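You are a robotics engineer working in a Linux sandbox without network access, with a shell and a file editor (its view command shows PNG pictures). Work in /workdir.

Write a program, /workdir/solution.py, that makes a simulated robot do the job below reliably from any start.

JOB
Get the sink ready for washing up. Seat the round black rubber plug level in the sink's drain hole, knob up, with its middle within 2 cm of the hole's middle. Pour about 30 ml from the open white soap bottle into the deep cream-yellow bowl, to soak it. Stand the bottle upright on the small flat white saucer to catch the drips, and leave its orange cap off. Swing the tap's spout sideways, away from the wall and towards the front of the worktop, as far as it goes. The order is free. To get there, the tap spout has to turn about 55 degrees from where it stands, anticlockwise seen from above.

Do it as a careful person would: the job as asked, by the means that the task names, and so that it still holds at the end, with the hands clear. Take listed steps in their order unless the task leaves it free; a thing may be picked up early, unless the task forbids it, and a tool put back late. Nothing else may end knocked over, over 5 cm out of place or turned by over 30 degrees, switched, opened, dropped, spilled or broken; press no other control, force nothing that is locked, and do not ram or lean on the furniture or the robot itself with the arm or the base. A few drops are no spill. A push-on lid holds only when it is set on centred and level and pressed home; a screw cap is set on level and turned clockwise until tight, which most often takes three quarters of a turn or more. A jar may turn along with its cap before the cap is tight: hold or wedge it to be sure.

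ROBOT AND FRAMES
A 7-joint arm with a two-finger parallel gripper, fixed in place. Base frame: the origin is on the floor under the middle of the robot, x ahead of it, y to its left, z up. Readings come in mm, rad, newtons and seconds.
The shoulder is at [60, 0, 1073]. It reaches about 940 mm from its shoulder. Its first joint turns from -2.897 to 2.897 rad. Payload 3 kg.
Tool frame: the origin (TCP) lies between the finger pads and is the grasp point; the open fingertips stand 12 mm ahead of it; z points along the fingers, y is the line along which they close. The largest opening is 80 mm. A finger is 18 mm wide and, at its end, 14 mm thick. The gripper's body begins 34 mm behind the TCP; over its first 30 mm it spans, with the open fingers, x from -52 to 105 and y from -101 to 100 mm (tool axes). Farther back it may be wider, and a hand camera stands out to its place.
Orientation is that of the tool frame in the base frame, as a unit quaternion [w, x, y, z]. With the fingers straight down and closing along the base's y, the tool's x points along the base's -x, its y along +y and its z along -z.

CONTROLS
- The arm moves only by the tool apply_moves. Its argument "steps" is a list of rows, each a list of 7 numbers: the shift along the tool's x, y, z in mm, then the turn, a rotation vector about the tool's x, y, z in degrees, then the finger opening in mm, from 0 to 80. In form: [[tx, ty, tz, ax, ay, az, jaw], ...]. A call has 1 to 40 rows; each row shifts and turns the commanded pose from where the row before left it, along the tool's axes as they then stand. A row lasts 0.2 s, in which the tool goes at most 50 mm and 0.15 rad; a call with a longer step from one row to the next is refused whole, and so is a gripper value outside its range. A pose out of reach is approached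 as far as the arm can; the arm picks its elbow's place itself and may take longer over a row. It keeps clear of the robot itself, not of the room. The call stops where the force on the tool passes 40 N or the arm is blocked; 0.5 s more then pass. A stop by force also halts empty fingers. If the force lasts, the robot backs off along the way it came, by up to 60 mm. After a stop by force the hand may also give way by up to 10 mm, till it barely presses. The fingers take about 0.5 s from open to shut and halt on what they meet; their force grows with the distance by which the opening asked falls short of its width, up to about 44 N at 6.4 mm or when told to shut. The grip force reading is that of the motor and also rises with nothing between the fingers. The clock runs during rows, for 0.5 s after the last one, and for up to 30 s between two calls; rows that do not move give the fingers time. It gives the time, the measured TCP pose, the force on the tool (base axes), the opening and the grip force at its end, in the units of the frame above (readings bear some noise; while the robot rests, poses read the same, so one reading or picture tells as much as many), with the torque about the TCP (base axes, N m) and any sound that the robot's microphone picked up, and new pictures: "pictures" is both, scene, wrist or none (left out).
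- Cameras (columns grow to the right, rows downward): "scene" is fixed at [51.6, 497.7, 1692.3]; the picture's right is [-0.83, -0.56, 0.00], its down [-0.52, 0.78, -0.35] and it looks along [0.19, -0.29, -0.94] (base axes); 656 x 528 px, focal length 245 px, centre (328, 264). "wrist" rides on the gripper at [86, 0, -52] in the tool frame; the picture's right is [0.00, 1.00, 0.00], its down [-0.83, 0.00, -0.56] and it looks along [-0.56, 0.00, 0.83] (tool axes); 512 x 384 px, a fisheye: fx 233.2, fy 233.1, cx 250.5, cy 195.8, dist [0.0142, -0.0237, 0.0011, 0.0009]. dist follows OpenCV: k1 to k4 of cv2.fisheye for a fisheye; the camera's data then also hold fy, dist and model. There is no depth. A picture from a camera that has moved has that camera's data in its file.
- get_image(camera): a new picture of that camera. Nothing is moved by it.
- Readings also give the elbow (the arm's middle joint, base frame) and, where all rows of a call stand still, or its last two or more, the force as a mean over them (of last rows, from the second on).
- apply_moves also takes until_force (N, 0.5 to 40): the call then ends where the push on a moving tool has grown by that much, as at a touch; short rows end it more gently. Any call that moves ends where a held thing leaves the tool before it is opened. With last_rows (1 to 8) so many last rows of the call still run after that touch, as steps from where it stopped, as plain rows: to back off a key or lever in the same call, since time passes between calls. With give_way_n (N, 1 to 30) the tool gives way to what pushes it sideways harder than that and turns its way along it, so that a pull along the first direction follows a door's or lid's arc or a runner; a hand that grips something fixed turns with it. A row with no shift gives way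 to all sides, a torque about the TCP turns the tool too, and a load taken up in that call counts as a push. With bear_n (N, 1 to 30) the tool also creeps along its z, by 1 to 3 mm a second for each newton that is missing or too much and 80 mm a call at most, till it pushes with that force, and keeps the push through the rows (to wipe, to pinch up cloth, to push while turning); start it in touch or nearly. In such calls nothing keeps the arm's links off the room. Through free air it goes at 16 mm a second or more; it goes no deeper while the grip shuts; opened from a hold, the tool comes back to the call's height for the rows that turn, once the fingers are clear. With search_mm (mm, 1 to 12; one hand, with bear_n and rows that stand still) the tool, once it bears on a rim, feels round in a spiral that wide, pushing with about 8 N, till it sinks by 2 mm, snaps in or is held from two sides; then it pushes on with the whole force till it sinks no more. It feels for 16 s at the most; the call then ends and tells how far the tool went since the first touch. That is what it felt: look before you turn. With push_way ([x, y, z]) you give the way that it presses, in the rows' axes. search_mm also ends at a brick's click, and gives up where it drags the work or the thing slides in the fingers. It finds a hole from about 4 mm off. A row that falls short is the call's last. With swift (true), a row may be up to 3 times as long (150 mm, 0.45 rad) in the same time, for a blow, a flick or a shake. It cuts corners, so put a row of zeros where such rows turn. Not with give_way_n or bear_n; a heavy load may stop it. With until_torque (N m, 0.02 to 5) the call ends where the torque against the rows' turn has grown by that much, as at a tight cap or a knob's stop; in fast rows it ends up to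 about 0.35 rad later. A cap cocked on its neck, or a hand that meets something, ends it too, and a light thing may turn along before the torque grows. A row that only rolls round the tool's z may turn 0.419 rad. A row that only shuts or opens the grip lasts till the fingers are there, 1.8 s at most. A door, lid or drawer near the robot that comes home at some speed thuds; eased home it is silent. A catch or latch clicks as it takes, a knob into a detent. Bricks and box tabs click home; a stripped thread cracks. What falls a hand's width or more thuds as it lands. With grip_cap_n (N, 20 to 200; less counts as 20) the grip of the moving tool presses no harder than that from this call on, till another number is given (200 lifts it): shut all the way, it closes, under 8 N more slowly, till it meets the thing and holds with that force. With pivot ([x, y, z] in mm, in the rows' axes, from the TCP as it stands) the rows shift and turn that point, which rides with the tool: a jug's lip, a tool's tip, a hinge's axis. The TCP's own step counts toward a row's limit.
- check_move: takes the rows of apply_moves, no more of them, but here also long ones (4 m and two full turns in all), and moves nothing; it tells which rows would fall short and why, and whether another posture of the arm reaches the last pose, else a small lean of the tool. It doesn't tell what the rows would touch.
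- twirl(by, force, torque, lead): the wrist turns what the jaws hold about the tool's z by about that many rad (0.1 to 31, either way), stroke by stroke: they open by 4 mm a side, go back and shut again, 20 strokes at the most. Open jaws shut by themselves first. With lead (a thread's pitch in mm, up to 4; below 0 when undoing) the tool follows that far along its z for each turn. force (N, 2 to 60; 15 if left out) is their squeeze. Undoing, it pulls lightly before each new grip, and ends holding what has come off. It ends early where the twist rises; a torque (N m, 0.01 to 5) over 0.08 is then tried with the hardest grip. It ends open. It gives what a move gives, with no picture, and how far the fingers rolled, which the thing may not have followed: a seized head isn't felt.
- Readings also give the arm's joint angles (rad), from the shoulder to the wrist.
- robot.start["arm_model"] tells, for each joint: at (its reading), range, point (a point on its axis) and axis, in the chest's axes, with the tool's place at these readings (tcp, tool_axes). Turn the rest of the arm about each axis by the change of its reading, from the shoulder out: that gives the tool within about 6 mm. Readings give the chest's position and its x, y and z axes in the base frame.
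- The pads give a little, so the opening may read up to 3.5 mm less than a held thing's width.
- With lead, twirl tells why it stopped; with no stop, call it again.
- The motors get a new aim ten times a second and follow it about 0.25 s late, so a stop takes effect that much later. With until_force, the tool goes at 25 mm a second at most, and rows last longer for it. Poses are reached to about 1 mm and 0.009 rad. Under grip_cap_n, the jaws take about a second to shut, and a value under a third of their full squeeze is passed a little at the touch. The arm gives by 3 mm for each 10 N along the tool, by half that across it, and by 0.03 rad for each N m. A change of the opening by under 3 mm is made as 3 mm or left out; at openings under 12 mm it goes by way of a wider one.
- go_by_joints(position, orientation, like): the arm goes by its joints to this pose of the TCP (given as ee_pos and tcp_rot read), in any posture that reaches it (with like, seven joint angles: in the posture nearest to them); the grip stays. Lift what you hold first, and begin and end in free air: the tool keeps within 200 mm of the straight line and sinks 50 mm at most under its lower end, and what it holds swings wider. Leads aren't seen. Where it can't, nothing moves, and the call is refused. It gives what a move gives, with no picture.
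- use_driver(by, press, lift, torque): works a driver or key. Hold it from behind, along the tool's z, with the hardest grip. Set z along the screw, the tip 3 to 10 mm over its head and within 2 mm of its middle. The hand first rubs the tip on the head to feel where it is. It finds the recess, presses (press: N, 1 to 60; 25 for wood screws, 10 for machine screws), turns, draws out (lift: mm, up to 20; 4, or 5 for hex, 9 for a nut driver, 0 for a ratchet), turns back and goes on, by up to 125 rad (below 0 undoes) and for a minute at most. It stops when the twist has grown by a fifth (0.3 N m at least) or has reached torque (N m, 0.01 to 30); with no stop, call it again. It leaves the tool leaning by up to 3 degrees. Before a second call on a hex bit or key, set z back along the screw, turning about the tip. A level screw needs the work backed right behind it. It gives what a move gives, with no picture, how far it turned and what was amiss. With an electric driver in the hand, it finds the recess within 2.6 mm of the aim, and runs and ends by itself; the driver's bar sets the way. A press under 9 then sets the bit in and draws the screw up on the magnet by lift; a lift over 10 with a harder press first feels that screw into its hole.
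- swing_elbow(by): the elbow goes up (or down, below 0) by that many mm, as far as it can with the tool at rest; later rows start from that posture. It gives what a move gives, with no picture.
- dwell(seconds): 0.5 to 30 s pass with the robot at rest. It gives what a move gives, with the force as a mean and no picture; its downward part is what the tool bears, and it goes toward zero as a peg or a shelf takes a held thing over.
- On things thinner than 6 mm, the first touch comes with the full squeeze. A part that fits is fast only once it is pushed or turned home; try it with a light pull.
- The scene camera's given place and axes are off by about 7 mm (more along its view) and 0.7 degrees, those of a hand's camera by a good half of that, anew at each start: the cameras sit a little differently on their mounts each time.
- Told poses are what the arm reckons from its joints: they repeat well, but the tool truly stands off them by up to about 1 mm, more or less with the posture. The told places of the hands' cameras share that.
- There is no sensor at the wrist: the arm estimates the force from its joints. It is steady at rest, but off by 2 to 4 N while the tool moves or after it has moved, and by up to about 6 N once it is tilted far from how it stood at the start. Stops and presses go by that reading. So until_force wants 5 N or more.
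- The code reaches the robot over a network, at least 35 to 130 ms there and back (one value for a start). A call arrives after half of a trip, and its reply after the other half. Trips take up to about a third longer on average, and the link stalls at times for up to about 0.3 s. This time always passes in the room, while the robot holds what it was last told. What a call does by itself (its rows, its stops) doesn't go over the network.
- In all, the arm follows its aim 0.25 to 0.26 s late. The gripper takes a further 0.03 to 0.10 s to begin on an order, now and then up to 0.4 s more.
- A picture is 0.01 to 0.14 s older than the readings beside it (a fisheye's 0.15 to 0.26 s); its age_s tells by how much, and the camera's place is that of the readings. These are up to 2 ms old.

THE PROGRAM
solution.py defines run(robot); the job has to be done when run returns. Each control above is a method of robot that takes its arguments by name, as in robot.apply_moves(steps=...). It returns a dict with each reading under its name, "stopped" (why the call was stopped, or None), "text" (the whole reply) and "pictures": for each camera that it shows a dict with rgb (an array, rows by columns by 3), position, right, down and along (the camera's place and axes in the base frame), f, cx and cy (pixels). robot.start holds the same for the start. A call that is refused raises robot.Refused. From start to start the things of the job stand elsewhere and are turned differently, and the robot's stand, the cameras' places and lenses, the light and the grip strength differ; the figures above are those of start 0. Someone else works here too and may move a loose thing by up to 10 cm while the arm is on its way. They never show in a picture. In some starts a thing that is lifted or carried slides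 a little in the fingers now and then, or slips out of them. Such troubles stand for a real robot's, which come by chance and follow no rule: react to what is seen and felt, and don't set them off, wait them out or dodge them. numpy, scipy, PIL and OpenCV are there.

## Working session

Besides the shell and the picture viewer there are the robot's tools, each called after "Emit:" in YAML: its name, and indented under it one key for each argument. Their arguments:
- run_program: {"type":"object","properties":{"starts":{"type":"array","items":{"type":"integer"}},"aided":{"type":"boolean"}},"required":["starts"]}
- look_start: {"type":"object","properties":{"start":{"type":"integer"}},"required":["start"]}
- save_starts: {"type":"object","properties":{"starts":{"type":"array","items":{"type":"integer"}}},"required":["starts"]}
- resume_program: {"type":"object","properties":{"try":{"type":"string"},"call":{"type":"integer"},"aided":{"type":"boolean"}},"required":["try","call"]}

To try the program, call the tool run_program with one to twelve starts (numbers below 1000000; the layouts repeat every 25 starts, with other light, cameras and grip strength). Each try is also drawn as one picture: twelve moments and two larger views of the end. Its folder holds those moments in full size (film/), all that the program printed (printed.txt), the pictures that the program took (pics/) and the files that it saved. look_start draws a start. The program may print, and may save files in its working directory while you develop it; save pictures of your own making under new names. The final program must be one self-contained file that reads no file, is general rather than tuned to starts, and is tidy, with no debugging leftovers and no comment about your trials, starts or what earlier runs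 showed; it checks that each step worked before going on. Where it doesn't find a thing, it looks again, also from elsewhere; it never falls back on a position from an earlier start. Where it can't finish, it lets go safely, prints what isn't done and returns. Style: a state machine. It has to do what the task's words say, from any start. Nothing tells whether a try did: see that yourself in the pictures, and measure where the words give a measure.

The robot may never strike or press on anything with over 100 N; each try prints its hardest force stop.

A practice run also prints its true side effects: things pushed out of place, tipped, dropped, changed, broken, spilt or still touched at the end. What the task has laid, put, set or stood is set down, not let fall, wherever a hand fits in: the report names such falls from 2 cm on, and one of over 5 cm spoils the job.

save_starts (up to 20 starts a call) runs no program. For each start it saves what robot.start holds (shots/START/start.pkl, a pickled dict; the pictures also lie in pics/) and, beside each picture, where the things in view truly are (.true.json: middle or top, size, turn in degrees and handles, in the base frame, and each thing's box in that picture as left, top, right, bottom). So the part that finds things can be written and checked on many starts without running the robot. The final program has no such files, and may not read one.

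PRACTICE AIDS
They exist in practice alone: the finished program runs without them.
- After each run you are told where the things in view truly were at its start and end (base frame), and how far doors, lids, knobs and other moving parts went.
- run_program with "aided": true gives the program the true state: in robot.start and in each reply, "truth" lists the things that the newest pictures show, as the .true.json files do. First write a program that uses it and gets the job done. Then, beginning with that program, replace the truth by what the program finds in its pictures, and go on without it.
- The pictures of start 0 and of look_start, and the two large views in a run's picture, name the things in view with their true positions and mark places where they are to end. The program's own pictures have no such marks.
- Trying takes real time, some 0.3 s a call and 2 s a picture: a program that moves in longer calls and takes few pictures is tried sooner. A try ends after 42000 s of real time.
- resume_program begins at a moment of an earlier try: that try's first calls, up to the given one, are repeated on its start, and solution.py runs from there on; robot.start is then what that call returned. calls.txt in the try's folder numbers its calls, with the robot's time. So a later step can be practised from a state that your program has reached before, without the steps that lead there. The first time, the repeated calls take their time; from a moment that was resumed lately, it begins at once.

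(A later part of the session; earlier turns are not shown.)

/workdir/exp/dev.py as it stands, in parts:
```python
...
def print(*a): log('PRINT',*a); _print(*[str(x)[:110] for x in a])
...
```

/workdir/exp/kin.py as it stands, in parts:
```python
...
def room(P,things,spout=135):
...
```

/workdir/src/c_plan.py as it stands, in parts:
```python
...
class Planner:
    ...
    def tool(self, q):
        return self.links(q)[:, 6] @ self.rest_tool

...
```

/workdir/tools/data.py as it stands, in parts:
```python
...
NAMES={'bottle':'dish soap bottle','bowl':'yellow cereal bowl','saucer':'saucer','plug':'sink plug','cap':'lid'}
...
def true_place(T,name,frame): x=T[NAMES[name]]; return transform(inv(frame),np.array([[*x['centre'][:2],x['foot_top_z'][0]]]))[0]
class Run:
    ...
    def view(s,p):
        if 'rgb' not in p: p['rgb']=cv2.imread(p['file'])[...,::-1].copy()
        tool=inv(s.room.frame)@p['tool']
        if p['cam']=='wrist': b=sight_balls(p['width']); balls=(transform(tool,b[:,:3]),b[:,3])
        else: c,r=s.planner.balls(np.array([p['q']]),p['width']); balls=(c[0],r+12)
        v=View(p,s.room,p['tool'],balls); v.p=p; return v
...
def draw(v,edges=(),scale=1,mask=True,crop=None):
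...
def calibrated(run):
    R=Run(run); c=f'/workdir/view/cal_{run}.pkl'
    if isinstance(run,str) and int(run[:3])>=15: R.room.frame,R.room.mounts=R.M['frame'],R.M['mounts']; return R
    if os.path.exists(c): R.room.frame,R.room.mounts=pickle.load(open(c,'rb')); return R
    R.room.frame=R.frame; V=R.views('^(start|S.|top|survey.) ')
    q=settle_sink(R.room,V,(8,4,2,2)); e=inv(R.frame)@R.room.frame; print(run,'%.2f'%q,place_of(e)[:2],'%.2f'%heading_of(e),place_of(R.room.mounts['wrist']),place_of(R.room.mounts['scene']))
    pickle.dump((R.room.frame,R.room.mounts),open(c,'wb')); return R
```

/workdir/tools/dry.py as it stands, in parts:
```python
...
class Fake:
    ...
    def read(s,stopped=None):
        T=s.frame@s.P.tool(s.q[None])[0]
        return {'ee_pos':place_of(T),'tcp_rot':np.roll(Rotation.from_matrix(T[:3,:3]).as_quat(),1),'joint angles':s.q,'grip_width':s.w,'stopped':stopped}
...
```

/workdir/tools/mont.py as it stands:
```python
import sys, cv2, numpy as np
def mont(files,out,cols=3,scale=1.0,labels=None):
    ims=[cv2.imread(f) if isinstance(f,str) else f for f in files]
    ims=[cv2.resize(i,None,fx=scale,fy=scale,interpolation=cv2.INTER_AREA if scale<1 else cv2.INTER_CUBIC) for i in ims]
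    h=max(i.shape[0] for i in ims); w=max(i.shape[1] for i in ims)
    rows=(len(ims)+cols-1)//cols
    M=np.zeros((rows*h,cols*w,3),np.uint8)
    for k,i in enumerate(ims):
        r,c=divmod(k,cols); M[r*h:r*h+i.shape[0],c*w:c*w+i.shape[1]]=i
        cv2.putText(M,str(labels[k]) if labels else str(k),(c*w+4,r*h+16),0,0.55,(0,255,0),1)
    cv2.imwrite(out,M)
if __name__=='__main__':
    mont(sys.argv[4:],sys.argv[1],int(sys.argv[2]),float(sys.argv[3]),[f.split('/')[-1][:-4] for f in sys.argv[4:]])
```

View /workdir/runs/021_start35/film.png

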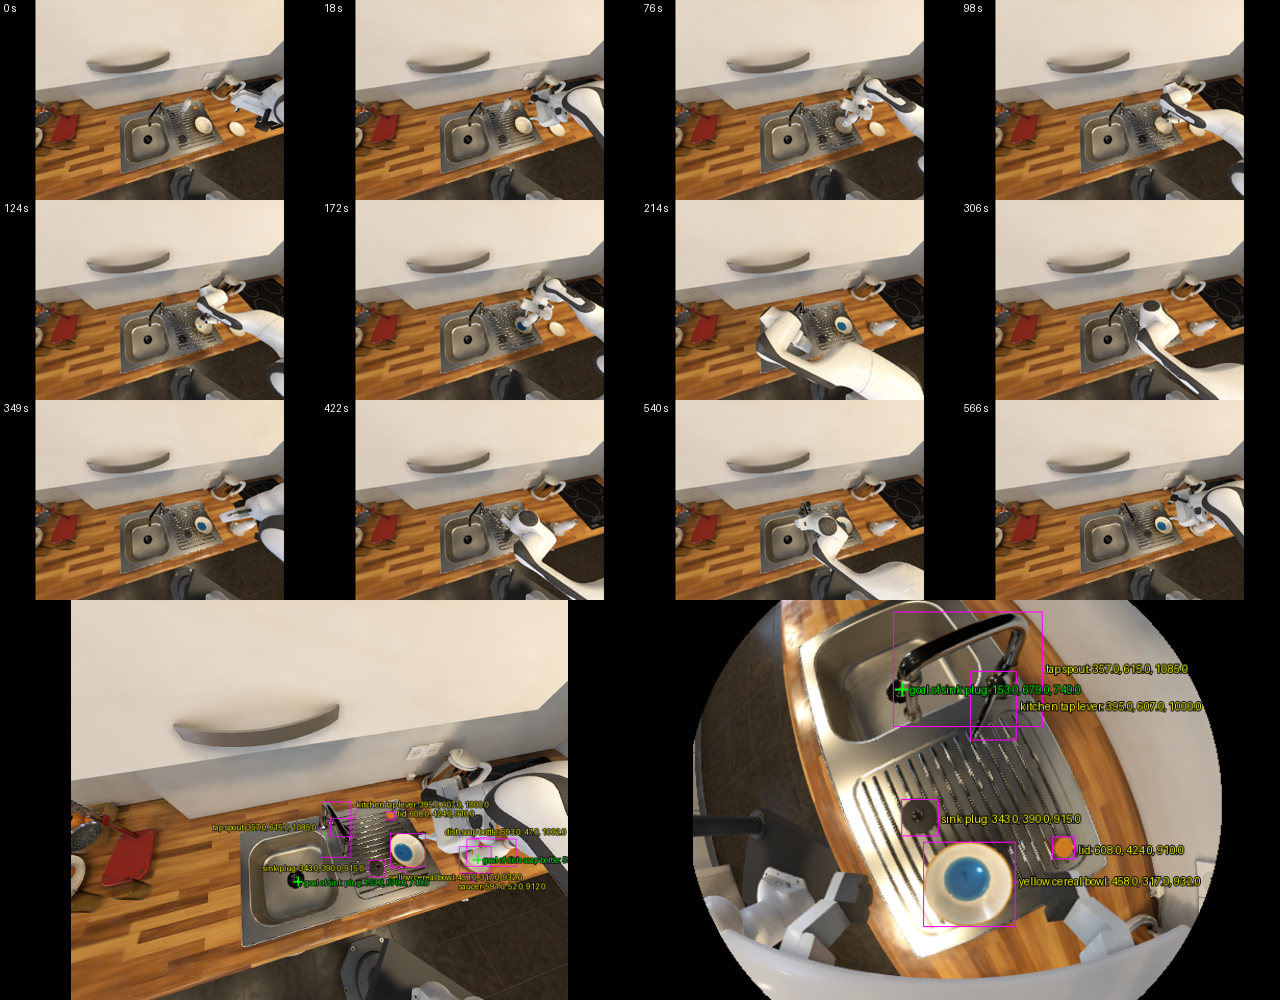

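```bash
cd /workdir && cat tools/data.py tools/show.py; sed -n '325,346p;426,447p' runs/021_start35/log.txt | cut -c1-170; sed -n '1,50p' runs/021_start35/log.txt | grep -E "search plug|plug_in" | head -5; ls runs/021_start35/pics | wc -l
```

```text
import sys,pickle,glob,re,time; sys.path.insert(0,'/workdir/tools')
from mont import mont; import show, common
for f in ('a_head','b_geom','c_plan','d_see','e_arm'): exec(compile(open(f'/workdir/src/{f}.py').read(),f,'exec'))
np.set_printoptions(precision=1,suppress=True,linewidth=200)
NAMES={'bottle':'dish soap bottle','bowl':'yellow cereal bowl','saucer':'saucer','plug':'sink plug','cap':'lid'}
def true_frame(T): k=T['kitchen sink bowl']; return upright([*k['top'][:2],0],k['yaw']+180)
def true_place(T,name,frame): x=T[NAMES[name]]; return transform(inv(frame),np.array([[*x['centre'][:2],x['foot_top_z'][0]]]))[0]
class Run:
    def __init__(s,run):
        s.run=run; s.room=Room((0,0,0))
        if isinstance(run,int):
            d,T=common.load(run); s.start=d; s.pics=[dict(p,cam=c,tag='start',tool=tool_in(d),q=d['joint angles'],width=d['grip_width'],T=T) for c,p in d['pictures'].items()]
        elif run.startswith('008'):
            D=pickle.load(open(f'/workdir/runs/{run}/pics.pkl','rb')); s.start=common.load(int(run[9:]))[0]
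            s.pics=[dict(p,tool=tool_in(dict(ee_pos=p['ee'],tcp_rot=p['rot'])),width=80) for p in D['pics']]
            T={}
            for p in s.pics: T.update(p['T'] if isinstance(p['T'],dict) else {x['name']:x for x in p['T']}); p['T']=dict(T)
        else:
            M=s.M=show.pics(run); s.start=M['start']; s.pics=[p for p in M['pics'] if 'file' in p]
        s.frame=true_frame(s.pics[-1]['T']) if s.pics[-1]['T'] else s.M['frame']; s.planner=Planner(s.start,s.room)
        s.room.mast=pose(np.eye(3),[p for p in s.pics if p['cam']=='scene'][0]['position'])
    def view(s,p):
        if 'rgb' not in p: p['rgb']=cv2.imread(p['file'])[...,::-1].copy()
        tool=inv(s.room.frame)@p['tool']
        if p['cam']=='wrist': b=sight_balls(p['width']); balls=(transform(tool,b[:,:3]),b[:,3])
        else: c,r=s.planner.balls(np.array([p['q']]),p['width']); balls=(c[0],r+12)
        v=View(p,s.room,p['tool'],balls); v.p=p; return v
    def views(s,rx): return [s.view(p) for p in s.pics if re.search(rx,p['tag']+' '+p['cam'])]
def draw(v,edges=(),scale=1,mask=True,crop=None):
    im=v.lens['rgb'][...,::-1].copy()
    if mask: im=(im*(0.45+0.55*v.clear[...,None])).astype('u1')
    im=cv2.resize(im,None,fx=scale,fy=scale,interpolation=cv2.INTER_CUBIC); allp=[]
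    for layer,pts in edges:
        for u in v.project(pts).reshape(-1,2):
            u=(u+.5)*scale-.5
            if np.abs(u).max()<9000: cv2.circle(im,(int(round(u[0])),int(round(u[1]))),1 if scale>1 else 0,{'warm':(255,0,0),'light':(0,255,0),'red':(0,0,255)}[layer],-1); allp.append(u)
    if crop:
        c=(np.min(allp,0)+np.max(allp,0))/2; im=cv2.getRectSubPix(im,(crop,crop),(float(round(c[0])),float(round(c[1]))))
    return im
R8=[f'008_start{s}' for s in (0,3,5,7,9,10,13,15,17,18,19,21)]
R13=['010_start8']+[f'013_start{s}' for s in (4,6,11,13,20)]
import os
def calibrated(run):
    R=Run(run); c=f'/workdir/view/cal_{run}.pkl'
    if isinstance(run,str) and int(run[:3])>=15: R.room.frame,R.room.mounts=R.M['frame'],R.M['mounts']; return R
    if os.path.exists(c): R.room.frame,R.room.mounts=pickle.load(open(c,'rb')); return R
    R.room.frame=R.frame; V=R.views('^(start|S.|top|survey.) ')
    q=settle_sink(R.room,V,(8,4,2,2)); e=inv(R.frame)@R.room.frame; print(run,'%.2f'%q,place_of(e)[:2],'%.2f'%heading_of(e),place_of(R.room.mounts['wrist']),place_of(R.room.mounts['scene']))
    pickle.dump((R.room.frame,R.room.mounts),open(c,'wb')); return R
import sys,pickle,cv2,re,glob; sys.path.insert(0,'/workdir/tools'); from mont import mont
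def pics(run):
    M=pickle.load(open(f'/workdir/runs/{run}/meta.pkl','rb'))
    for c in ('wrist','scene'):
        fs=sorted(glob.glob(f'/workdir/runs/{run}/pics/*_{c}.png')); ps=[p for p in M['pics'] if p['cam']==c]
        if len(fs)!=len(ps): print('MISMATCH',run,c,len(fs),len(ps))
        for f,p in zip(fs,ps): p['file']=f
    return M
if __name__=='__main__':
    ims=[];lab=[]
    for run in sys.argv[4:]:
        for p in pics(run)['pics']:
            if 'file' in p and re.search(sys.argv[1],p['tag']+' '+p['cam']): ims.append(cv2.resize(cv2.imread(p['file']),(512,384))); lab.append(f"{run[9:]}:{p['n']} {p['tag']}")
    print(len(ims)); mont(ims,'view/a.png',int(sys.argv[2]),float(sys.argv[3]),lab)
CPU choose 0.0
STATE plan_grasp plug {'bowl': [-38, -472, 902], 'saucer': [-133, -752, 900], 'bottle': [-134, -757, 908], 'cap': [142, -502, 902], 'plug': [-95, -280, 902]} 134.5
CPU plan_grasp 6.9
PLAN BY_KNOB -142.5 11.3 [ 0.2  0.  -1. ] roll -1.0
STATE close_in plug
189 close_in apply2 t 289.6 p [ -30.2 -400.1 1230.1] z [ 25  55 -80] F [-0.5 -2.1 -0.8] w 44.1 0.1   
190 close_in go_by0 t 291.8 p [-115.2 -317.8 1160.8] z [-17  30 -94] F [ 0.5 -1.2  0.2] w 44.1 0.1 q [ 16 -19  29 122  26  86  33]  
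191 close_in go_by0 t 293.9 p [-177.9 -266.2 1198.8] z [-14 -11 -98] F [ 0.6 -1.2 -0.5] w 44.1 0.0 q [ 41 -25  22 122   5  91 -22]  
192 close_in apply8 t 296.1 p [ -78.1 -266.3 1078.6] z [-14 -10 -98] F [-0.3 -0.3 -0.1] w 44.1 0.0   
194 close_in get_i0 t 297.2 p [ -78.2 -266.4 1078.6] z [-14 -10 -98] F [-0.2 -0.4 -0.2] w 44.1 0.1  pic54 
   search plug 1 [ -95.3 -278.4  902. ] 0.57 true [ -94.9 -279.9  902. ]
195 close_in apply2 t 298.2 p [ -78.2 -265.2 1049.5] z [-14 -10 -98] F [ 0.4 -0.3  0.7] w 44.1 0.1   
197 close_in get_i0 t 299.3 p [ -78.  -265.4 1049.7] z [-14 -10 -98] F [ 0.4 -0.3  0.4] w 44.1 0.0  pic55 
   search plug 1 [ -95.3 -278.2  902. ] 0.51 true [ -94.9 -279.9  902. ]
198 close_in apply3 t 300.6 p [ -83.7 -269.2 1009.3] z [-13 -11 -99] F [ 0.4 -0.6 -0.4] w 44.1 0.0   
200 close_in get_i0 t 301.7 p [ -83.7 -269.2 1009.6] z [-13 -11 -99] F [ 0.4 -0.7 -0.3] w 44.1 0.1  pic56 
   search plug 1 [ -95.6 -278.   902. ] 0.41 true [ -94.9 -279.9  902. ]
201 close_in apply5 t 303.4 p [ -77.5 -265.7 1078.6] z [-15 -11 -98] F [-0.1 -0.2 -0.4] w 44.1 0.1   
203 close_in get_i0 t 304.4 p [ -77.6 -265.5 1078.5] z [-15 -11 -98] F [-0.1 -0.2 -0.4] w 44.1 0.0  pic57 
205 close_in get_i0 t 305.6 p [ -77.6 -265.5 1078.5] z [-15 -11 -98] F [ 0.1 -0.1 -0.5] w 44.1 0.1  pic58 
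   search plug 2 [ -95.5 -278.3  902. ] 0.56 true [ -94.9 -279.9  902. ]
PRINT Once more: the plug has been moved.
CPU plan_grasp 6.2
PLAN BY_KNOB -52.5 7.5 [ 0.2  0.  -1. ] roll 1.0
STATE close_in plug
241 close_in apply2 t 382.3 p [ -29.9 -400.4 1229.8] z [ 26  54 -80] F [-0.6 -2.6  0.8] w 44.1 0.0   
242 close_in go_by0 t 384.0 p [ -90.1 -375.5 1192. ] z [  5  43 -90] F [ 0.6 -2.5 -0.3] w 44.1 0.2 q [  8 -23  27 124  36  82  84]  
243 close_in go_by0 t 385.4 p [-144.3 -366.1 1150.1] z [-14  26 -96] F [0.6 0.7 0.7] w 44.1 0.1 q [ 32 -24  11 130  19  83  83]  
244 close_in go_by0 t 387.0 p [-126.3 -343.9 1170.9] z [  -6    4 -100] F [-1.1 -1.3  0.2] w 44.1 0.0 q [ 58 -22  -4 127   1  79  80]  
245 close_in go_by0 t 388.6 p [ -94.5 -306.1 1187.6] z [ 11 -14 -98] F [-1.1 -1.3  0.1] w 44.1 0.1 q [ 88 -22 -22 123 -19  75  79]  
246 close_in apply6 t 390.4 p [ -83.8 -320.4 1078.6] z [ 10 -14 -99] F [-0.4 -0.9  0.9] w 44.1 0.0   
248 close_in get_i0 t 391.4 p [ -83.9 -320.2 1078.9] z [ 10 -14 -99] F [-0.2 -0.8  0.6] w 44.1 0.1  pic69 
   search plug 1 [ -69.6 -338.2  902. ] 0.52 true [ -70.1 -338.5  902. ]
249 close_in apply2 t 392.5 p [ -82.5 -321.7 1048.3] z [ 11 -14 -98] F [1.4 0.3 1.5] w 44.1 0.0   
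251 close_in get_i0 t 393.6 p [ -82.4 -321.4 1048.8] z [ 11 -14 -98] F [1.3 0.2 1.4] w 44.1 0.1  pic70 
   search plug 1 [ -69.5 -338.2  902. ] 0.59 true [ -70.1 -338.5  902. ]
252 close_in apply2 t 394.6 p [ -78.8 -325.8 1009.6] z [ 11 -13 -99] F [-0.6 -1.8  1.1] w 44.1 0.0   
254 close_in get_i0 t 395.7 p [ -78.9 -325.8 1009.9] z [ 11 -13 -99] F [-0.6 -1.7  1. ] w 44.1 0.0  pic71 
   search plug 1 [ -69.1 -338.1  902. ] 0.33 true [ -70.1 -338.5  902. ]
255 close_in apply5 t 397.4 p [ -83.2 -320.8 1078.4] z [ 10 -14 -99] F [ 1.4 -0.8 -0.8] w 44.1 0.1   
257 close_in get_i0 t 398.5 p [ -83.2 -320.8 1078.4] z [ 10 -14 -99] F [ 1.4 -0.8 -0.8] w 44.1 0.1  pic72 
259 close_in get_i0 t 399.6 p [ -83.2 -320.8 1078.4] z [ 10 -14 -99] F [ 1.5 -0.9 -0.7] w 44.1 0.0  pic73 
   search plug 2 [ -69.5 -337.8  902. ] 0.64 true [ -70.1 -338.5  902. ]
PRINT Once more: the plug has been moved.
   plug_in_drain [  3.5   2.6 763. ] tilt 26.5/0.50 true [ -94.9 -279.9  902. ] 0
   search plug 4 [ -94.8 -279.5  902. ] 0.69 true [ -94.9 -279.9  902. ]
   search plug 4 [  0.3  -4.9 749. ] 0.44 true [ -94.9 -279.9  902. ]
   search plug 4 [ 234.4 -803.7  902. ] 0.51 true [ -94.9 -279.9  902. ]
   search plug 4 [ -5.  -14.8 749. ] 0.32 true [ -94.9 -279.9  902. ]
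204
```

```bash
cd /workdir && cat > /tmp/v1.py <<'E'
exec(open('/workdir/tools/data.py').read())
R=calibrated('021_start35'); ims=[];lab=[]
for p in R.pics:
    if p['n'] in (54,56,69,71,2,3):
        v=R.view(p); t=true_place(p['T'],'plug',R.room.frame)
        ims.append(cv2.resize(draw(v,[],1,False),(512,384))); lab.append(str(p['n']))
mont(ims,'view/a.png',3,1.0,lab)
E
python /tmp/v1.py
```

```text
(no output)
```

View /workdir/view/a.png

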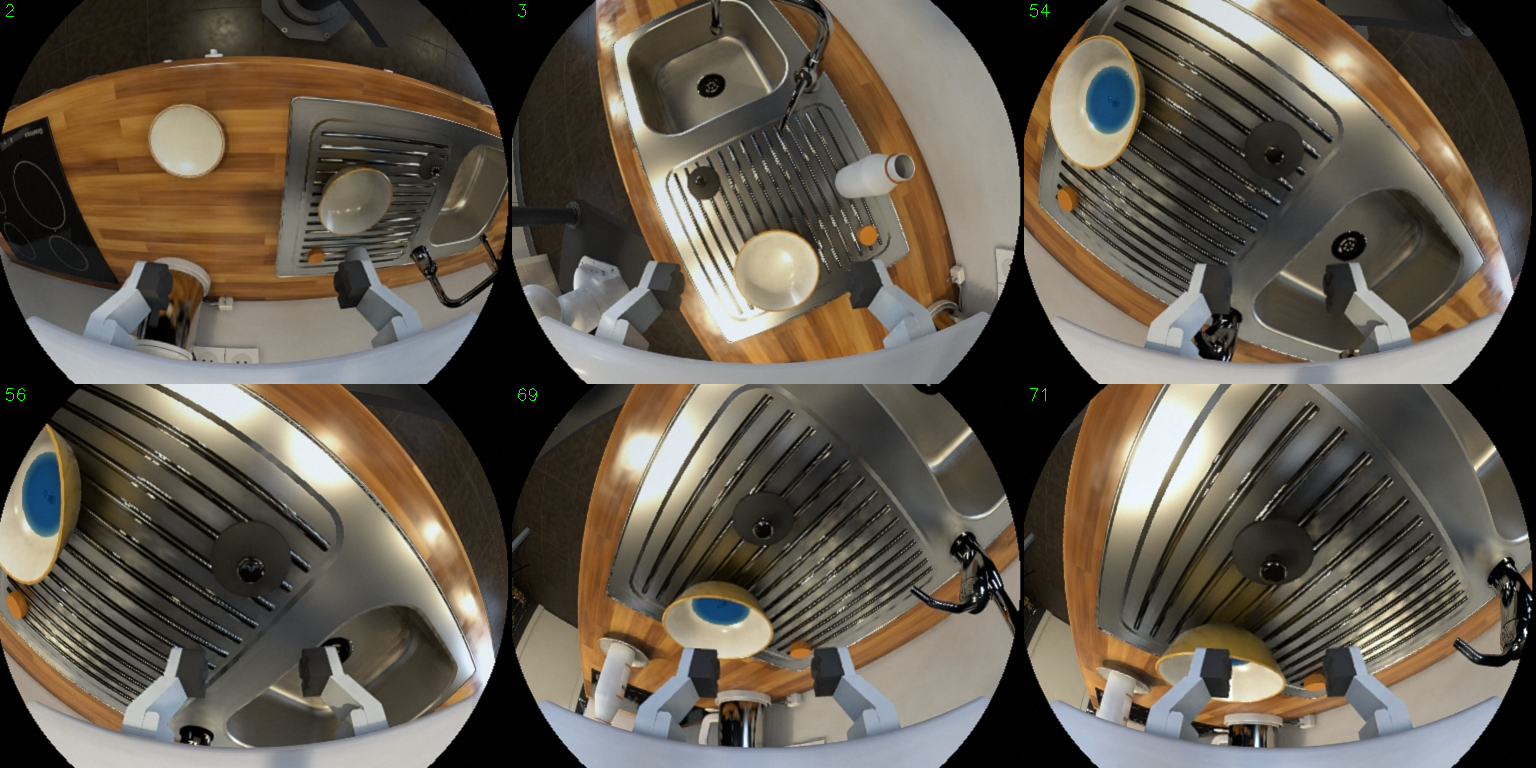

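```bash
cd /workdir && grep -n -E "STATE|PRINT|PLAN|plug_in|TOUCH|held_grip|neck_w|soap_in|STOP" runs/021_start36/log.txt | cut -c1-150 | awk '{printf "%s%s", $0, (/neck_warmth|STATE|PRINT|held|TOUCH|PLAN/? "\n":" ")}' | sed -n '1,120p'
```

```text
2:STATE find_sink None
7:STATE survey None
24:   plug_in_drain [ 10.7   8.1 763. ] tilt 32.4/0.00 true [-163.1 -253.5  902. ] 0 29:STATE choose None
31:STATE plan_grasp soap {'bowl': [-134, -398, 902], 'saucer': [-145, -897, 900], 'bottle': [49, -447, 902], 'cap': [144, -501, 902], 'plug': [-164, -
33:PLAN BY_BODY 52.5 13.7 [ 0.9  0.  -0.3] roll -1.0
34:STATE close_in soap
50:STATE grasp soap
52:   held_grip bottle [ 0.9  0.1 -1.4] piv -0.2 0.57
55:   held_grip bottle [ 1.  -2.1 -1.5] piv -0.2 0.63
58:   held_grip bottle [  1.    1.3 -14.3] piv -0.4 0.69
60:STATE pour soap
63:   held_grip bottle [  0.8   1.4 -14.5] piv -0.3 0.66
66:   held_grip bottle [ -5.1   1.4 -15.4] piv 2.4 0.65
70:   soap_in_bowl 0.0 [-133.9 -399.3  902.3] 71:   neck_warmth 0.18 tilt 50.4
75:   soap_in_bowl 0.0 [-134.  -399.5  902.3] 76:   neck_warmth 0.15 tilt 61.5
80:   soap_in_bowl 0.0 [-133.9 -399.5  902.1] 81:   neck_warmth 0.56 tilt 66.0
85:   soap_in_bowl 0.0 [-134.1 -399.6  902.3] 86:   neck_warmth 0.56 tilt 70.1
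90:   soap_in_bowl 0.0 [-133.9 -399.8  902.3] 91:   neck_warmth 0.58 tilt 72.2
95:   soap_in_bowl 0.0 [-134.3 -399.7  902.3] 96:   neck_warmth 0.58 tilt 73.6
100:   soap_in_bowl 0.0 [-134.2 -399.6  902.3] 101:   neck_warmth 0.58 tilt 74.8
105:   soap_in_bowl 0.0 [-134.1 -399.8  902.1] 106:   neck_warmth 0.58 tilt 76.2
110:   soap_in_bowl 0.0 [-134.1 -399.8  902.2] 111:   neck_warmth 0.58 tilt 78.3
115:   soap_in_bowl 0.0 [-134.2 -400.   902.2] 116:   neck_warmth 0.58 tilt 79.2
120:   soap_in_bowl 0.0 [-134.2 -400.1  902.4] 121:   neck_warmth 0.57 tilt 81.3
125:   soap_in_bowl 0.0 [-133.7 -399.7  902.2] 126:   neck_warmth 0.51 tilt 82.5
130:   soap_in_bowl 0.0 [-134.  -400.   902.1] 131:   neck_warmth 0.49 tilt 84.0
135:   soap_in_bowl 0.0 [-134.1 -400.   902.2] 136:   neck_warmth 0.44 tilt 85.4
140:   soap_in_bowl 0.0 [-134.1 -400.3  902.2] 141:   neck_warmth 0.44 tilt 87.0
145:   soap_in_bowl 0.0 [-134.3 -400.3  902.3] 146:   neck_warmth 0.40 tilt 88.6
150:   soap_in_bowl 0.0 [-134.3 -400.1  902.4] 151:   neck_warmth 0.41 tilt 89.9
155:   soap_in_bowl 0.0 [-134.3 -400.2  902.3] 156:   neck_warmth 0.41 tilt 91.7
160:   soap_in_bowl 0.0 [-134.1 -400.1  902.2] 161:   neck_warmth 0.35 tilt 92.9
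165:   soap_in_bowl 0.0 [-134.2 -400.   902.1] 166:   neck_warmth 0.33 tilt 94.3
170:   soap_in_bowl 0.0 [-134.5 -400.3  902.4] 171:   neck_warmth 0.38 tilt 96.2
175:   soap_in_bowl 0.0 [-134.4 -400.4  902.3] 176:   neck_warmth 0.36 tilt 97.4
180:   soap_in_bowl 0.0 [-134.4 -400.4  902.2] 181:   neck_warmth 0.36 tilt 98.9
190:PRINT pour: no soap comes
191:STATE recover soap
194:   held_grip bottle [34.8  0.8 -5.8] piv -16.5 0.23
197:   held_grip bottle [35.3  0.3 -3. ] piv -17.1 0.22
199:130 recover apply15 t 138.4 p [  36.3 -444.9 1028.7] z [ 48  82 -30] F [-1.9 -1.8  1.2] w 57.7 23.7   STOP stopped in row 9: the force on the tool 200:TOUCH bottle 901.7 true [  43.5 -435.9  896. ]
201:131 recover apply40 t 139.5 p [  36.1 -445.2 1028.5] z [ 48  83 -30] F [-1.4 -1.8  1.7] w 57.7 23.7   STOP stopped in row 3: the force on the tool 205:STATE survey None
223:   plug_in_drain [  6.6  -5.2 763. ] tilt 12.5/0.00 true [-163.1 -253.5  902. ] 0 228:STATE choose None
230:STATE plan_grasp soap {'bowl': [-133, -398, 902], 'saucer': [-145, -897, 900], 'bottle': [71, -418, 902], 'cap': [141, -502, 902], 'plug': [-164, 
232:PLAN BY_BODY 60.0 13.7 [ 0.9  0.  -0.3] roll -1.0
233:STATE close_in soap
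249:STATE grasp soap
251:   held_grip bottle [-0.6  2.2 -1.5] piv -0.2 0.63
254:   held_grip bottle [-0.4 -2.9 -1.5] piv -0.1 0.58
257:   held_grip bottle [-0.6  0.   0.4] piv 0.3 0.58
259:STATE pour soap
262:   held_grip bottle [ 0.3 -0.2  0.2] piv -0.1 0.64
265:   held_grip bottle [ 0.5 -0.   0.2] piv -0.2 0.64
269:   soap_in_bowl 0.0 [-134.  -399.2  902.5] 270:   neck_warmth 0.11 tilt 50.2
274:   soap_in_bowl 0.0 [-133.9 -399.8  902.5] 275:   neck_warmth 0.11 tilt 61.9
279:   soap_in_bowl 0.0 [-134.3 -400.   902.5] 280:   neck_warmth 0.07 tilt 66.0
284:   soap_in_bowl 0.0 [-134.3 -399.7  902.5] 285:   neck_warmth 0.09 tilt 70.2
289:   soap_in_bowl 0.0 [-134.5 -399.7  902.2] 290:   neck_warmth 0.09 tilt 71.9
294:   soap_in_bowl 0.0 [-134.  -400.1  902.4] 295:   neck_warmth 0.10 tilt 73.5
299:   soap_in_bowl 0.0 [-134.2 -400.   902.2] 300:   neck_warmth 0.10 tilt 74.9
304:   soap_in_bowl 0.0 [-134.  -400.   902.2] 305:   neck_warmth 0.10 tilt 76.8
309:   soap_in_bowl 0.0 [-133.8 -399.9  902.4] 310:   neck_warmth 0.11 tilt 77.8
314:   soap_in_bowl 0.0 [-134.  -400.   902.6] 315:   neck_warmth 0.11 tilt 79.6
319:   soap_in_bowl 0.0 [-134.1 -400.   902.2] 320:   neck_warmth 0.11 tilt 80.9
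324:   soap_in_bowl 0.0 [-134.  -399.8  902.6] 325:   neck_warmth 0.12 tilt 82.6
329:   soap_in_bowl 0.0 [-133.8 -399.9  902.4] 330:   neck_warmth 0.11 tilt 83.9
334:   soap_in_bowl 0.0 [-134.  -400.   902.3] 335:   neck_warmth -0.24 tilt 85.5
339:   soap_in_bowl 0.0 [-134.  -399.9  902.7] 343:   soap_in_bowl 0.0 [-134.  -399.8  902.4] 347:   soap_in_bowl 0.0 [-133.6 -400.   902.6] 351:   soap_in_bowl 0.0 [-133.8 -400.2  902.4] 355:   soap_in_bowl 0.0 [-133.8 -399.8  902.3] 359:   soap_in_bowl 1.9 [-133.6 -399.9  902.3] 363:   soap_in_bowl 6.3 [-134.  -400.   902.5] 367:   soap_in_bowl 6.2 [-133.9 -400.   902.5] 371:   soap_in_bowl 6.3 [-133.9 -400.   902.5] 375:   soap_in_bowl 6.3 [-133.9 -399.9  902.4] 379:   soap_in_bowl 25.4 [-133.8 -400.1  902.4] 383:   soap_in_bowl 28.5 [-134.2 -400.   902.3] 384:PRINT Poured about 28 ml.
393:STATE stand_bottle bottle
396:   held_grip bottle [9.1 1.1 1. ] piv -4.7 0.61
400:   held_grip bottle [ 6.9  0.7 -0.1] piv -3.6 0.54
402:275 stand_bottle apply15 t 309.3 p [-144.5 -895.1 1018.1] z [ 92  -1 -40] F [-1. -3.  0.] w 58.6 25.2   STOP stopped in row 10: the force on the t 403:TOUCH bottle 906.3 true [-145.2 -894.9  908. ]
413:STATE choose bottle
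415:STATE plan_grasp plug {'bowl': [-133, -398, 902], 'saucer': [-145, -899, 900], 'bottle': [-146, -896, 908], 'cap': [141, -502, 902], 'plug': [-164
417:PLAN BY_KNOB -75.0 7.0 [ 0.2  0.  -1. ] roll 1.0
418:STATE close_in plug
438:STATE grasp plug
443:STATE seat_plug plug
448:   held_grip plug [ -2.8   1.6 -11.2] piv -0.1 0.82
451:   held_grip plug [ -1.5   1.5 -11.8] piv -0.1 0.83
458:324 seat_plug apply15 t 365.3 p [  1.1  -1.4 801.4] z [ 12 -13 -98] F [-0.2 -2.2  0.4] w 18.8 25.5   STOP stopped in row 8: the force on the tool  459:TOUCH plug 765.6 true [  0.2  -1.1 763. ]
465:   plug_in_drain [  1.3  -0.  763. ] tilt 1.2/0.82 true [  0.2  -1.1 763. ] 0 467:STATE choose plug
469:STATE swing_spout spout
477:340 swing_spout apply17 t 395.7 p [  28.8 -205.  1108.8] z [ 48  13 -87] F [-2.7  1.1  2.9] w 31.0 2.4   STOP stopped in row 12: the force on the  481:STATE choose spout
483:STATE survey spout
500:   plug_in_drain [ -0.7  -2.  763. ] tilt 2.5/0.57 true [  0.2  -1.1 763. ] 0 503:STATE choose None
505:PRINT All done.
```

View /workdir/runs/021_start36/film.png

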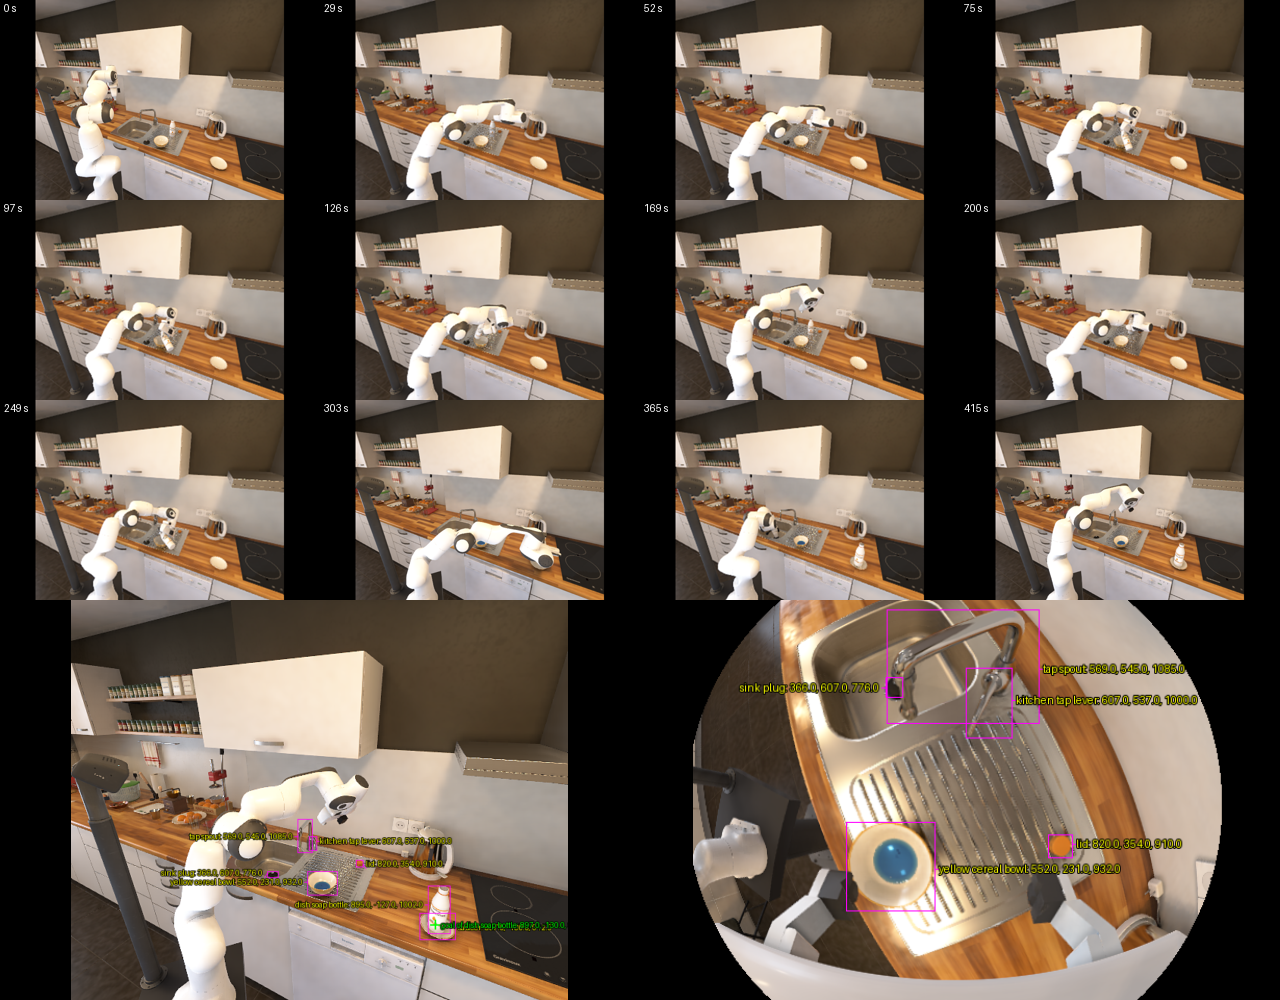

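```bash
cd /workdir && cat > /tmp/v1.py <<'E'
exec(open('/workdir/tools/data.py').read())
R=calibrated('021_start36'); ims=[];lab=[]
for p in R.pics:
    if p['tag'] in('pour','recover') and p['n']<46 and p['cam']=='wrist':
        T=p['T'][NAMES['bottle']]; tool=inv(R.room.frame)@p['tool']
        nom=np.degrees(np.arccos((tool@inv(p['grip']))[2,2])) if p['grip'] is not None else 0
        print(p['n'],p['tag'],'nominal %.0f'%nom,T.get('tilt'),T['centre'])
        if p['n'] in (12,13,14,15,16,17,22,30,36,37,39,40,41):
            ims.append(draw(R.view(p),[],1,False)); lab.append('%d %s %.0f'%(p['n'],p['tag'],nom))
mont(ims[:12],'view/a.png',4,.75,lab)
E
python /tmp/v1.py; sed -n '55,82p;182,204p' runs/021_start36/log.txt | cut -c1-170
```

```text
12 pour nominal 1 1 [717.0, 326.0, 1072.0]
13 pour nominal 0 2 [552.0, 230.0, 1072.0]
14 pour nominal 50 48 [568.0, 166.0, 1062.0]
15 pour nominal 61 56 [568.0, 158.0, 1046.0]
16 pour nominal 66 51 [565.0, 158.0, 1037.0]
17 pour nominal 70 55 [566.0, 156.0, 1032.0]
18 pour nominal 72 57 [566.0, 155.0, 1029.0]
19 pour nominal 74 58 [565.0, 155.0, 1026.0]
20 pour nominal 75 59 [566.0, 154.0, 1024.0]
21 pour nominal 76 61 [566.0, 154.0, 1022.0]
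22 pour nominal 78 63 [566.0, 153.0, 1020.0]
23 pour nominal 79 64 [566.0, 153.0, 1018.0]
24 pour nominal 81 66 [567.0, 153.0, 1015.0]
25 pour nominal 82 67 [566.0, 152.0, 1013.0]
26 pour nominal 84 68 [566.0, 153.0, 1010.0]
27 pour nominal 85 70 [566.0, 152.0, 1007.0]
28 pour nominal 87 71 [566.0, 152.0, 1008.0]
29 pour nominal 89 73 [566.0, 154.0, 1011.0]
30 pour nominal 90 74 [567.0, 152.0, 1013.0]
31 pour nominal 92 76 [565.0, 153.0, 1016.0]
32 pour nominal 93 77 [567.0, 153.0, 1018.0]
33 pour nominal 94 78 [566.0, 153.0, 1020.0]
34 pour nominal 96 80 [566.0, 154.0, 1023.0]
35 pour nominal 97 81 [566.0, 154.0, 1025.0]
36 pour nominal 99 83 [565.0, 154.0, 1027.0]
37 pour nominal 92 76 [567.0, 153.0, 1017.0]
38 pour nominal 62 47 [564.0, 160.0, 1043.0]
39 pour nominal 45 30 [560.0, 174.0, 1062.0]
40 recover nominal 0 18 [703.0, 331.0, 1074.0]
41 recover nominal 0 18 [704.0, 330.0, 1010.0]
   held_grip bottle [ 1.  -2.1 -1.5] piv -0.2 0.63
34 grasp apply2 t 46.8 p [  49.2 -448.7 1026.7] z [ 57  75 -34] F [-4.  -1.2 -0.9] w 58.3 25.6   
36 grasp get_i0 t 47.9 p [  49.2 -448.7 1026.7] z [ 57  75 -34] F [-3.5 -1.3  0.6] w 58.3 25.6  pic11 
   held_grip bottle [  1.    1.3 -14.3] piv -0.4 0.69
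CPU grasp 0.5
STATE pour soap
37 pour apply12 t 51.3 p [  48.6 -448.5 1103.1] z [ 57  75 -34] F [-1.7 -1.  -2.1] w 58.3 25.5   
39 pour get_i0 t 52.3 p [  48.6 -448.6 1102.8] z [ 57  75 -34] F [-1.8 -0.9 -2.1] w 58.3 25.2  pic12 
   held_grip bottle [  0.8   1.4 -14.5] piv -0.3 0.66
40 pour apply17 t 56.4 p [-134.4 -400.7 1104.1] z [-24  91 -35] F [-1.4  0.3 -1.4] w 58.0 25.1   
42 pour get_i0 t 57.5 p [-134.5 -400.5 1103.7] z [-24  91 -35] F [-1.3  0.6 -1.1] w 58.0 24.8  pic13 
   held_grip bottle [ -5.1   1.4 -15.4] piv 2.4 0.65
43 pour apply14 t 61.0 p [-155.4 -437.2 1083.5] z [-49  51 -71] F [-1.5 -1.5 -2.3] w 58.0 24.7   
45 pour get_i0 t 62.4 p [-155.3 -436.9 1084.2] z [-49  50 -71] F [-1.  -2.1 -2.8] w 58.0 24.5  pic14 
   search bowl 1 [-133.8 -399.3  902. ] 0.75 true [-134.  -398.5  902. ]
   soap_in_bowl 0.0 [-133.9 -399.3  902.3]
   neck_warmth 0.18 tilt 50.4
46 pour apply4 t 63.8 p [-159.2 -440.8 1064.5] z [-56  38 -74] F [-1.6 -0.3 -1.5] w 58.0 25.1   
48 pour get_i0 t 65.2 p [-159.  -440.7 1064.7] z [-56  38 -74] F [-1.7 -0.4 -1.5] w 58.0 24.6  pic15 
   search bowl 1 [-133.9 -399.5  902. ] 0.78 true [-134.  -398.5  902. ]
   soap_in_bowl 0.0 [-134.  -399.5  902.3]
   neck_warmth 0.15 tilt 61.5
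49 pour apply2 t 66.2 p [-158.1 -441.6 1057.9] z [-59  33 -74] F [-2.7 -0.1 -2.6] w 58.0 25.3   
51 pour get_i0 t 67.5 p [-158.2 -441.6 1057.9] z [-59  33 -74] F [-2.9 -0.1 -2.4] w 57.7 24.0  pic16 
   search bowl 1 [-133.8 -399.5  902. ] 0.80 true [-134.  -398.5  902. ]
   soap_in_bowl 0.0 [-133.9 -399.5  902.1]
   neck_warmth 0.56 tilt 66.0
52 pour apply1 t 68.4 p [-158.7 -442.4 1051.2] z [-61  28 -74] F [-2.1 -0.6 -1.4] w 57.7 24.7   
112 pour apply2 t 112.3 p [-157.2 -440.2 1024.3] z [-75   5 -66] F [-0.6  1.1 -3.1] w 57.7 24.1   
114 pour get_i0 t 114.4 p [-157.3 -440.4 1024.3] z [-75   5 -66] F [-0.8  1.1 -3.3] w 57.7 24.3  pic37 
115 pour apply8 t 116.6 p [-158.5 -441.1 1065.6] z [-56  37 -74] F [-1.3 -0.6 -3. ] w 57.7 24.2   
117 pour get_i0 t 118.6 p [-158.3 -440.8 1065.4] z [-56  37 -74] F [-1.3 -0.8 -3.1] w 57.7 24.1  pic38 
118 pour apply6 t 120.5 p [-154.6 -435.1 1089.8] z [-45  56 -69] F [-2.1 -0.  -1. ] w 57.7 24.6   
120 pour get_i0 t 122.5 p [-154.9 -434.8 1090.1] z [-45  57 -69] F [-2.5  0.1 -0.5] w 57.7 23.4  pic39 
121 pour apply12 t 125.5 p [-134.7 -401.6 1105. ] z [-25  92 -31] F [-1.2  0.8  0.4] w 57.7 24.1   
CPU pour 2.0
PRINT pour: no soap comes
STATE recover soap
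123 recover apply14 t 130.7 p [  37.  -443.3 1104.3] z [ 48  82 -31] F [-1.2 -3.2 -2.2] w 57.7 24.6   
125 recover get_i0 t 131.8 p [  37.  -443.2 1104.3] z [ 48  82 -31] F [-1.3 -3.1 -2.4] w 57.7 24.3  pic40 
   held_grip bottle [34.8  0.8 -5.8] piv -16.5 0.23
126 recover apply8 t 134.1 p [  37.5 -444.8 1041.3] z [ 48  82 -30] F [-0.8 -2.6 -2.4] w 57.7 24.0   
128 recover get_i0 t 135.2 p [  37.5 -444.8 1041.3] z [ 48  83 -30] F [-0.6 -2.6 -2.4] w 57.7 24.4  pic41 
   held_grip bottle [35.3  0.3 -3. ] piv -17.1 0.22
129 recover apply1 t 136.1 p [  37.6 -444.6 1040.8] z [ 48  83 -30] F [-0.6 -2.8 -2.3] w 57.7 24.3   
130 recover apply15 t 138.4 p [  36.3 -444.9 1028.7] z [ 48  82 -30] F [-1.9 -1.8  1.2] w 57.7 23.7   STOP stopped in row 9: the force on the tool changed by as much as w
TOUCH bottle 901.7 true [  43.5 -435.9  896. ]
131 recover apply40 t 139.5 p [  36.1 -445.2 1028.5] z [ 48  83 -30] F [-1.4 -1.8  1.7] w 57.7 23.7   STOP stopped in row 3: the force on the tool changed by as much as w
132 recover apply2 t 140.7 p [  37.  -444.3 1028.2] z [ 48  82 -31] F [-1.3 -1.6  1. ] w 79.8 0.1   
133 recover apply14 t 150.5 p [ -15.4 -535.4 1182.3] z [ 48  82 -31] F [-2.7 -2.4 -1. ] w 79.8 0.0   
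CPU recover 0.9
```

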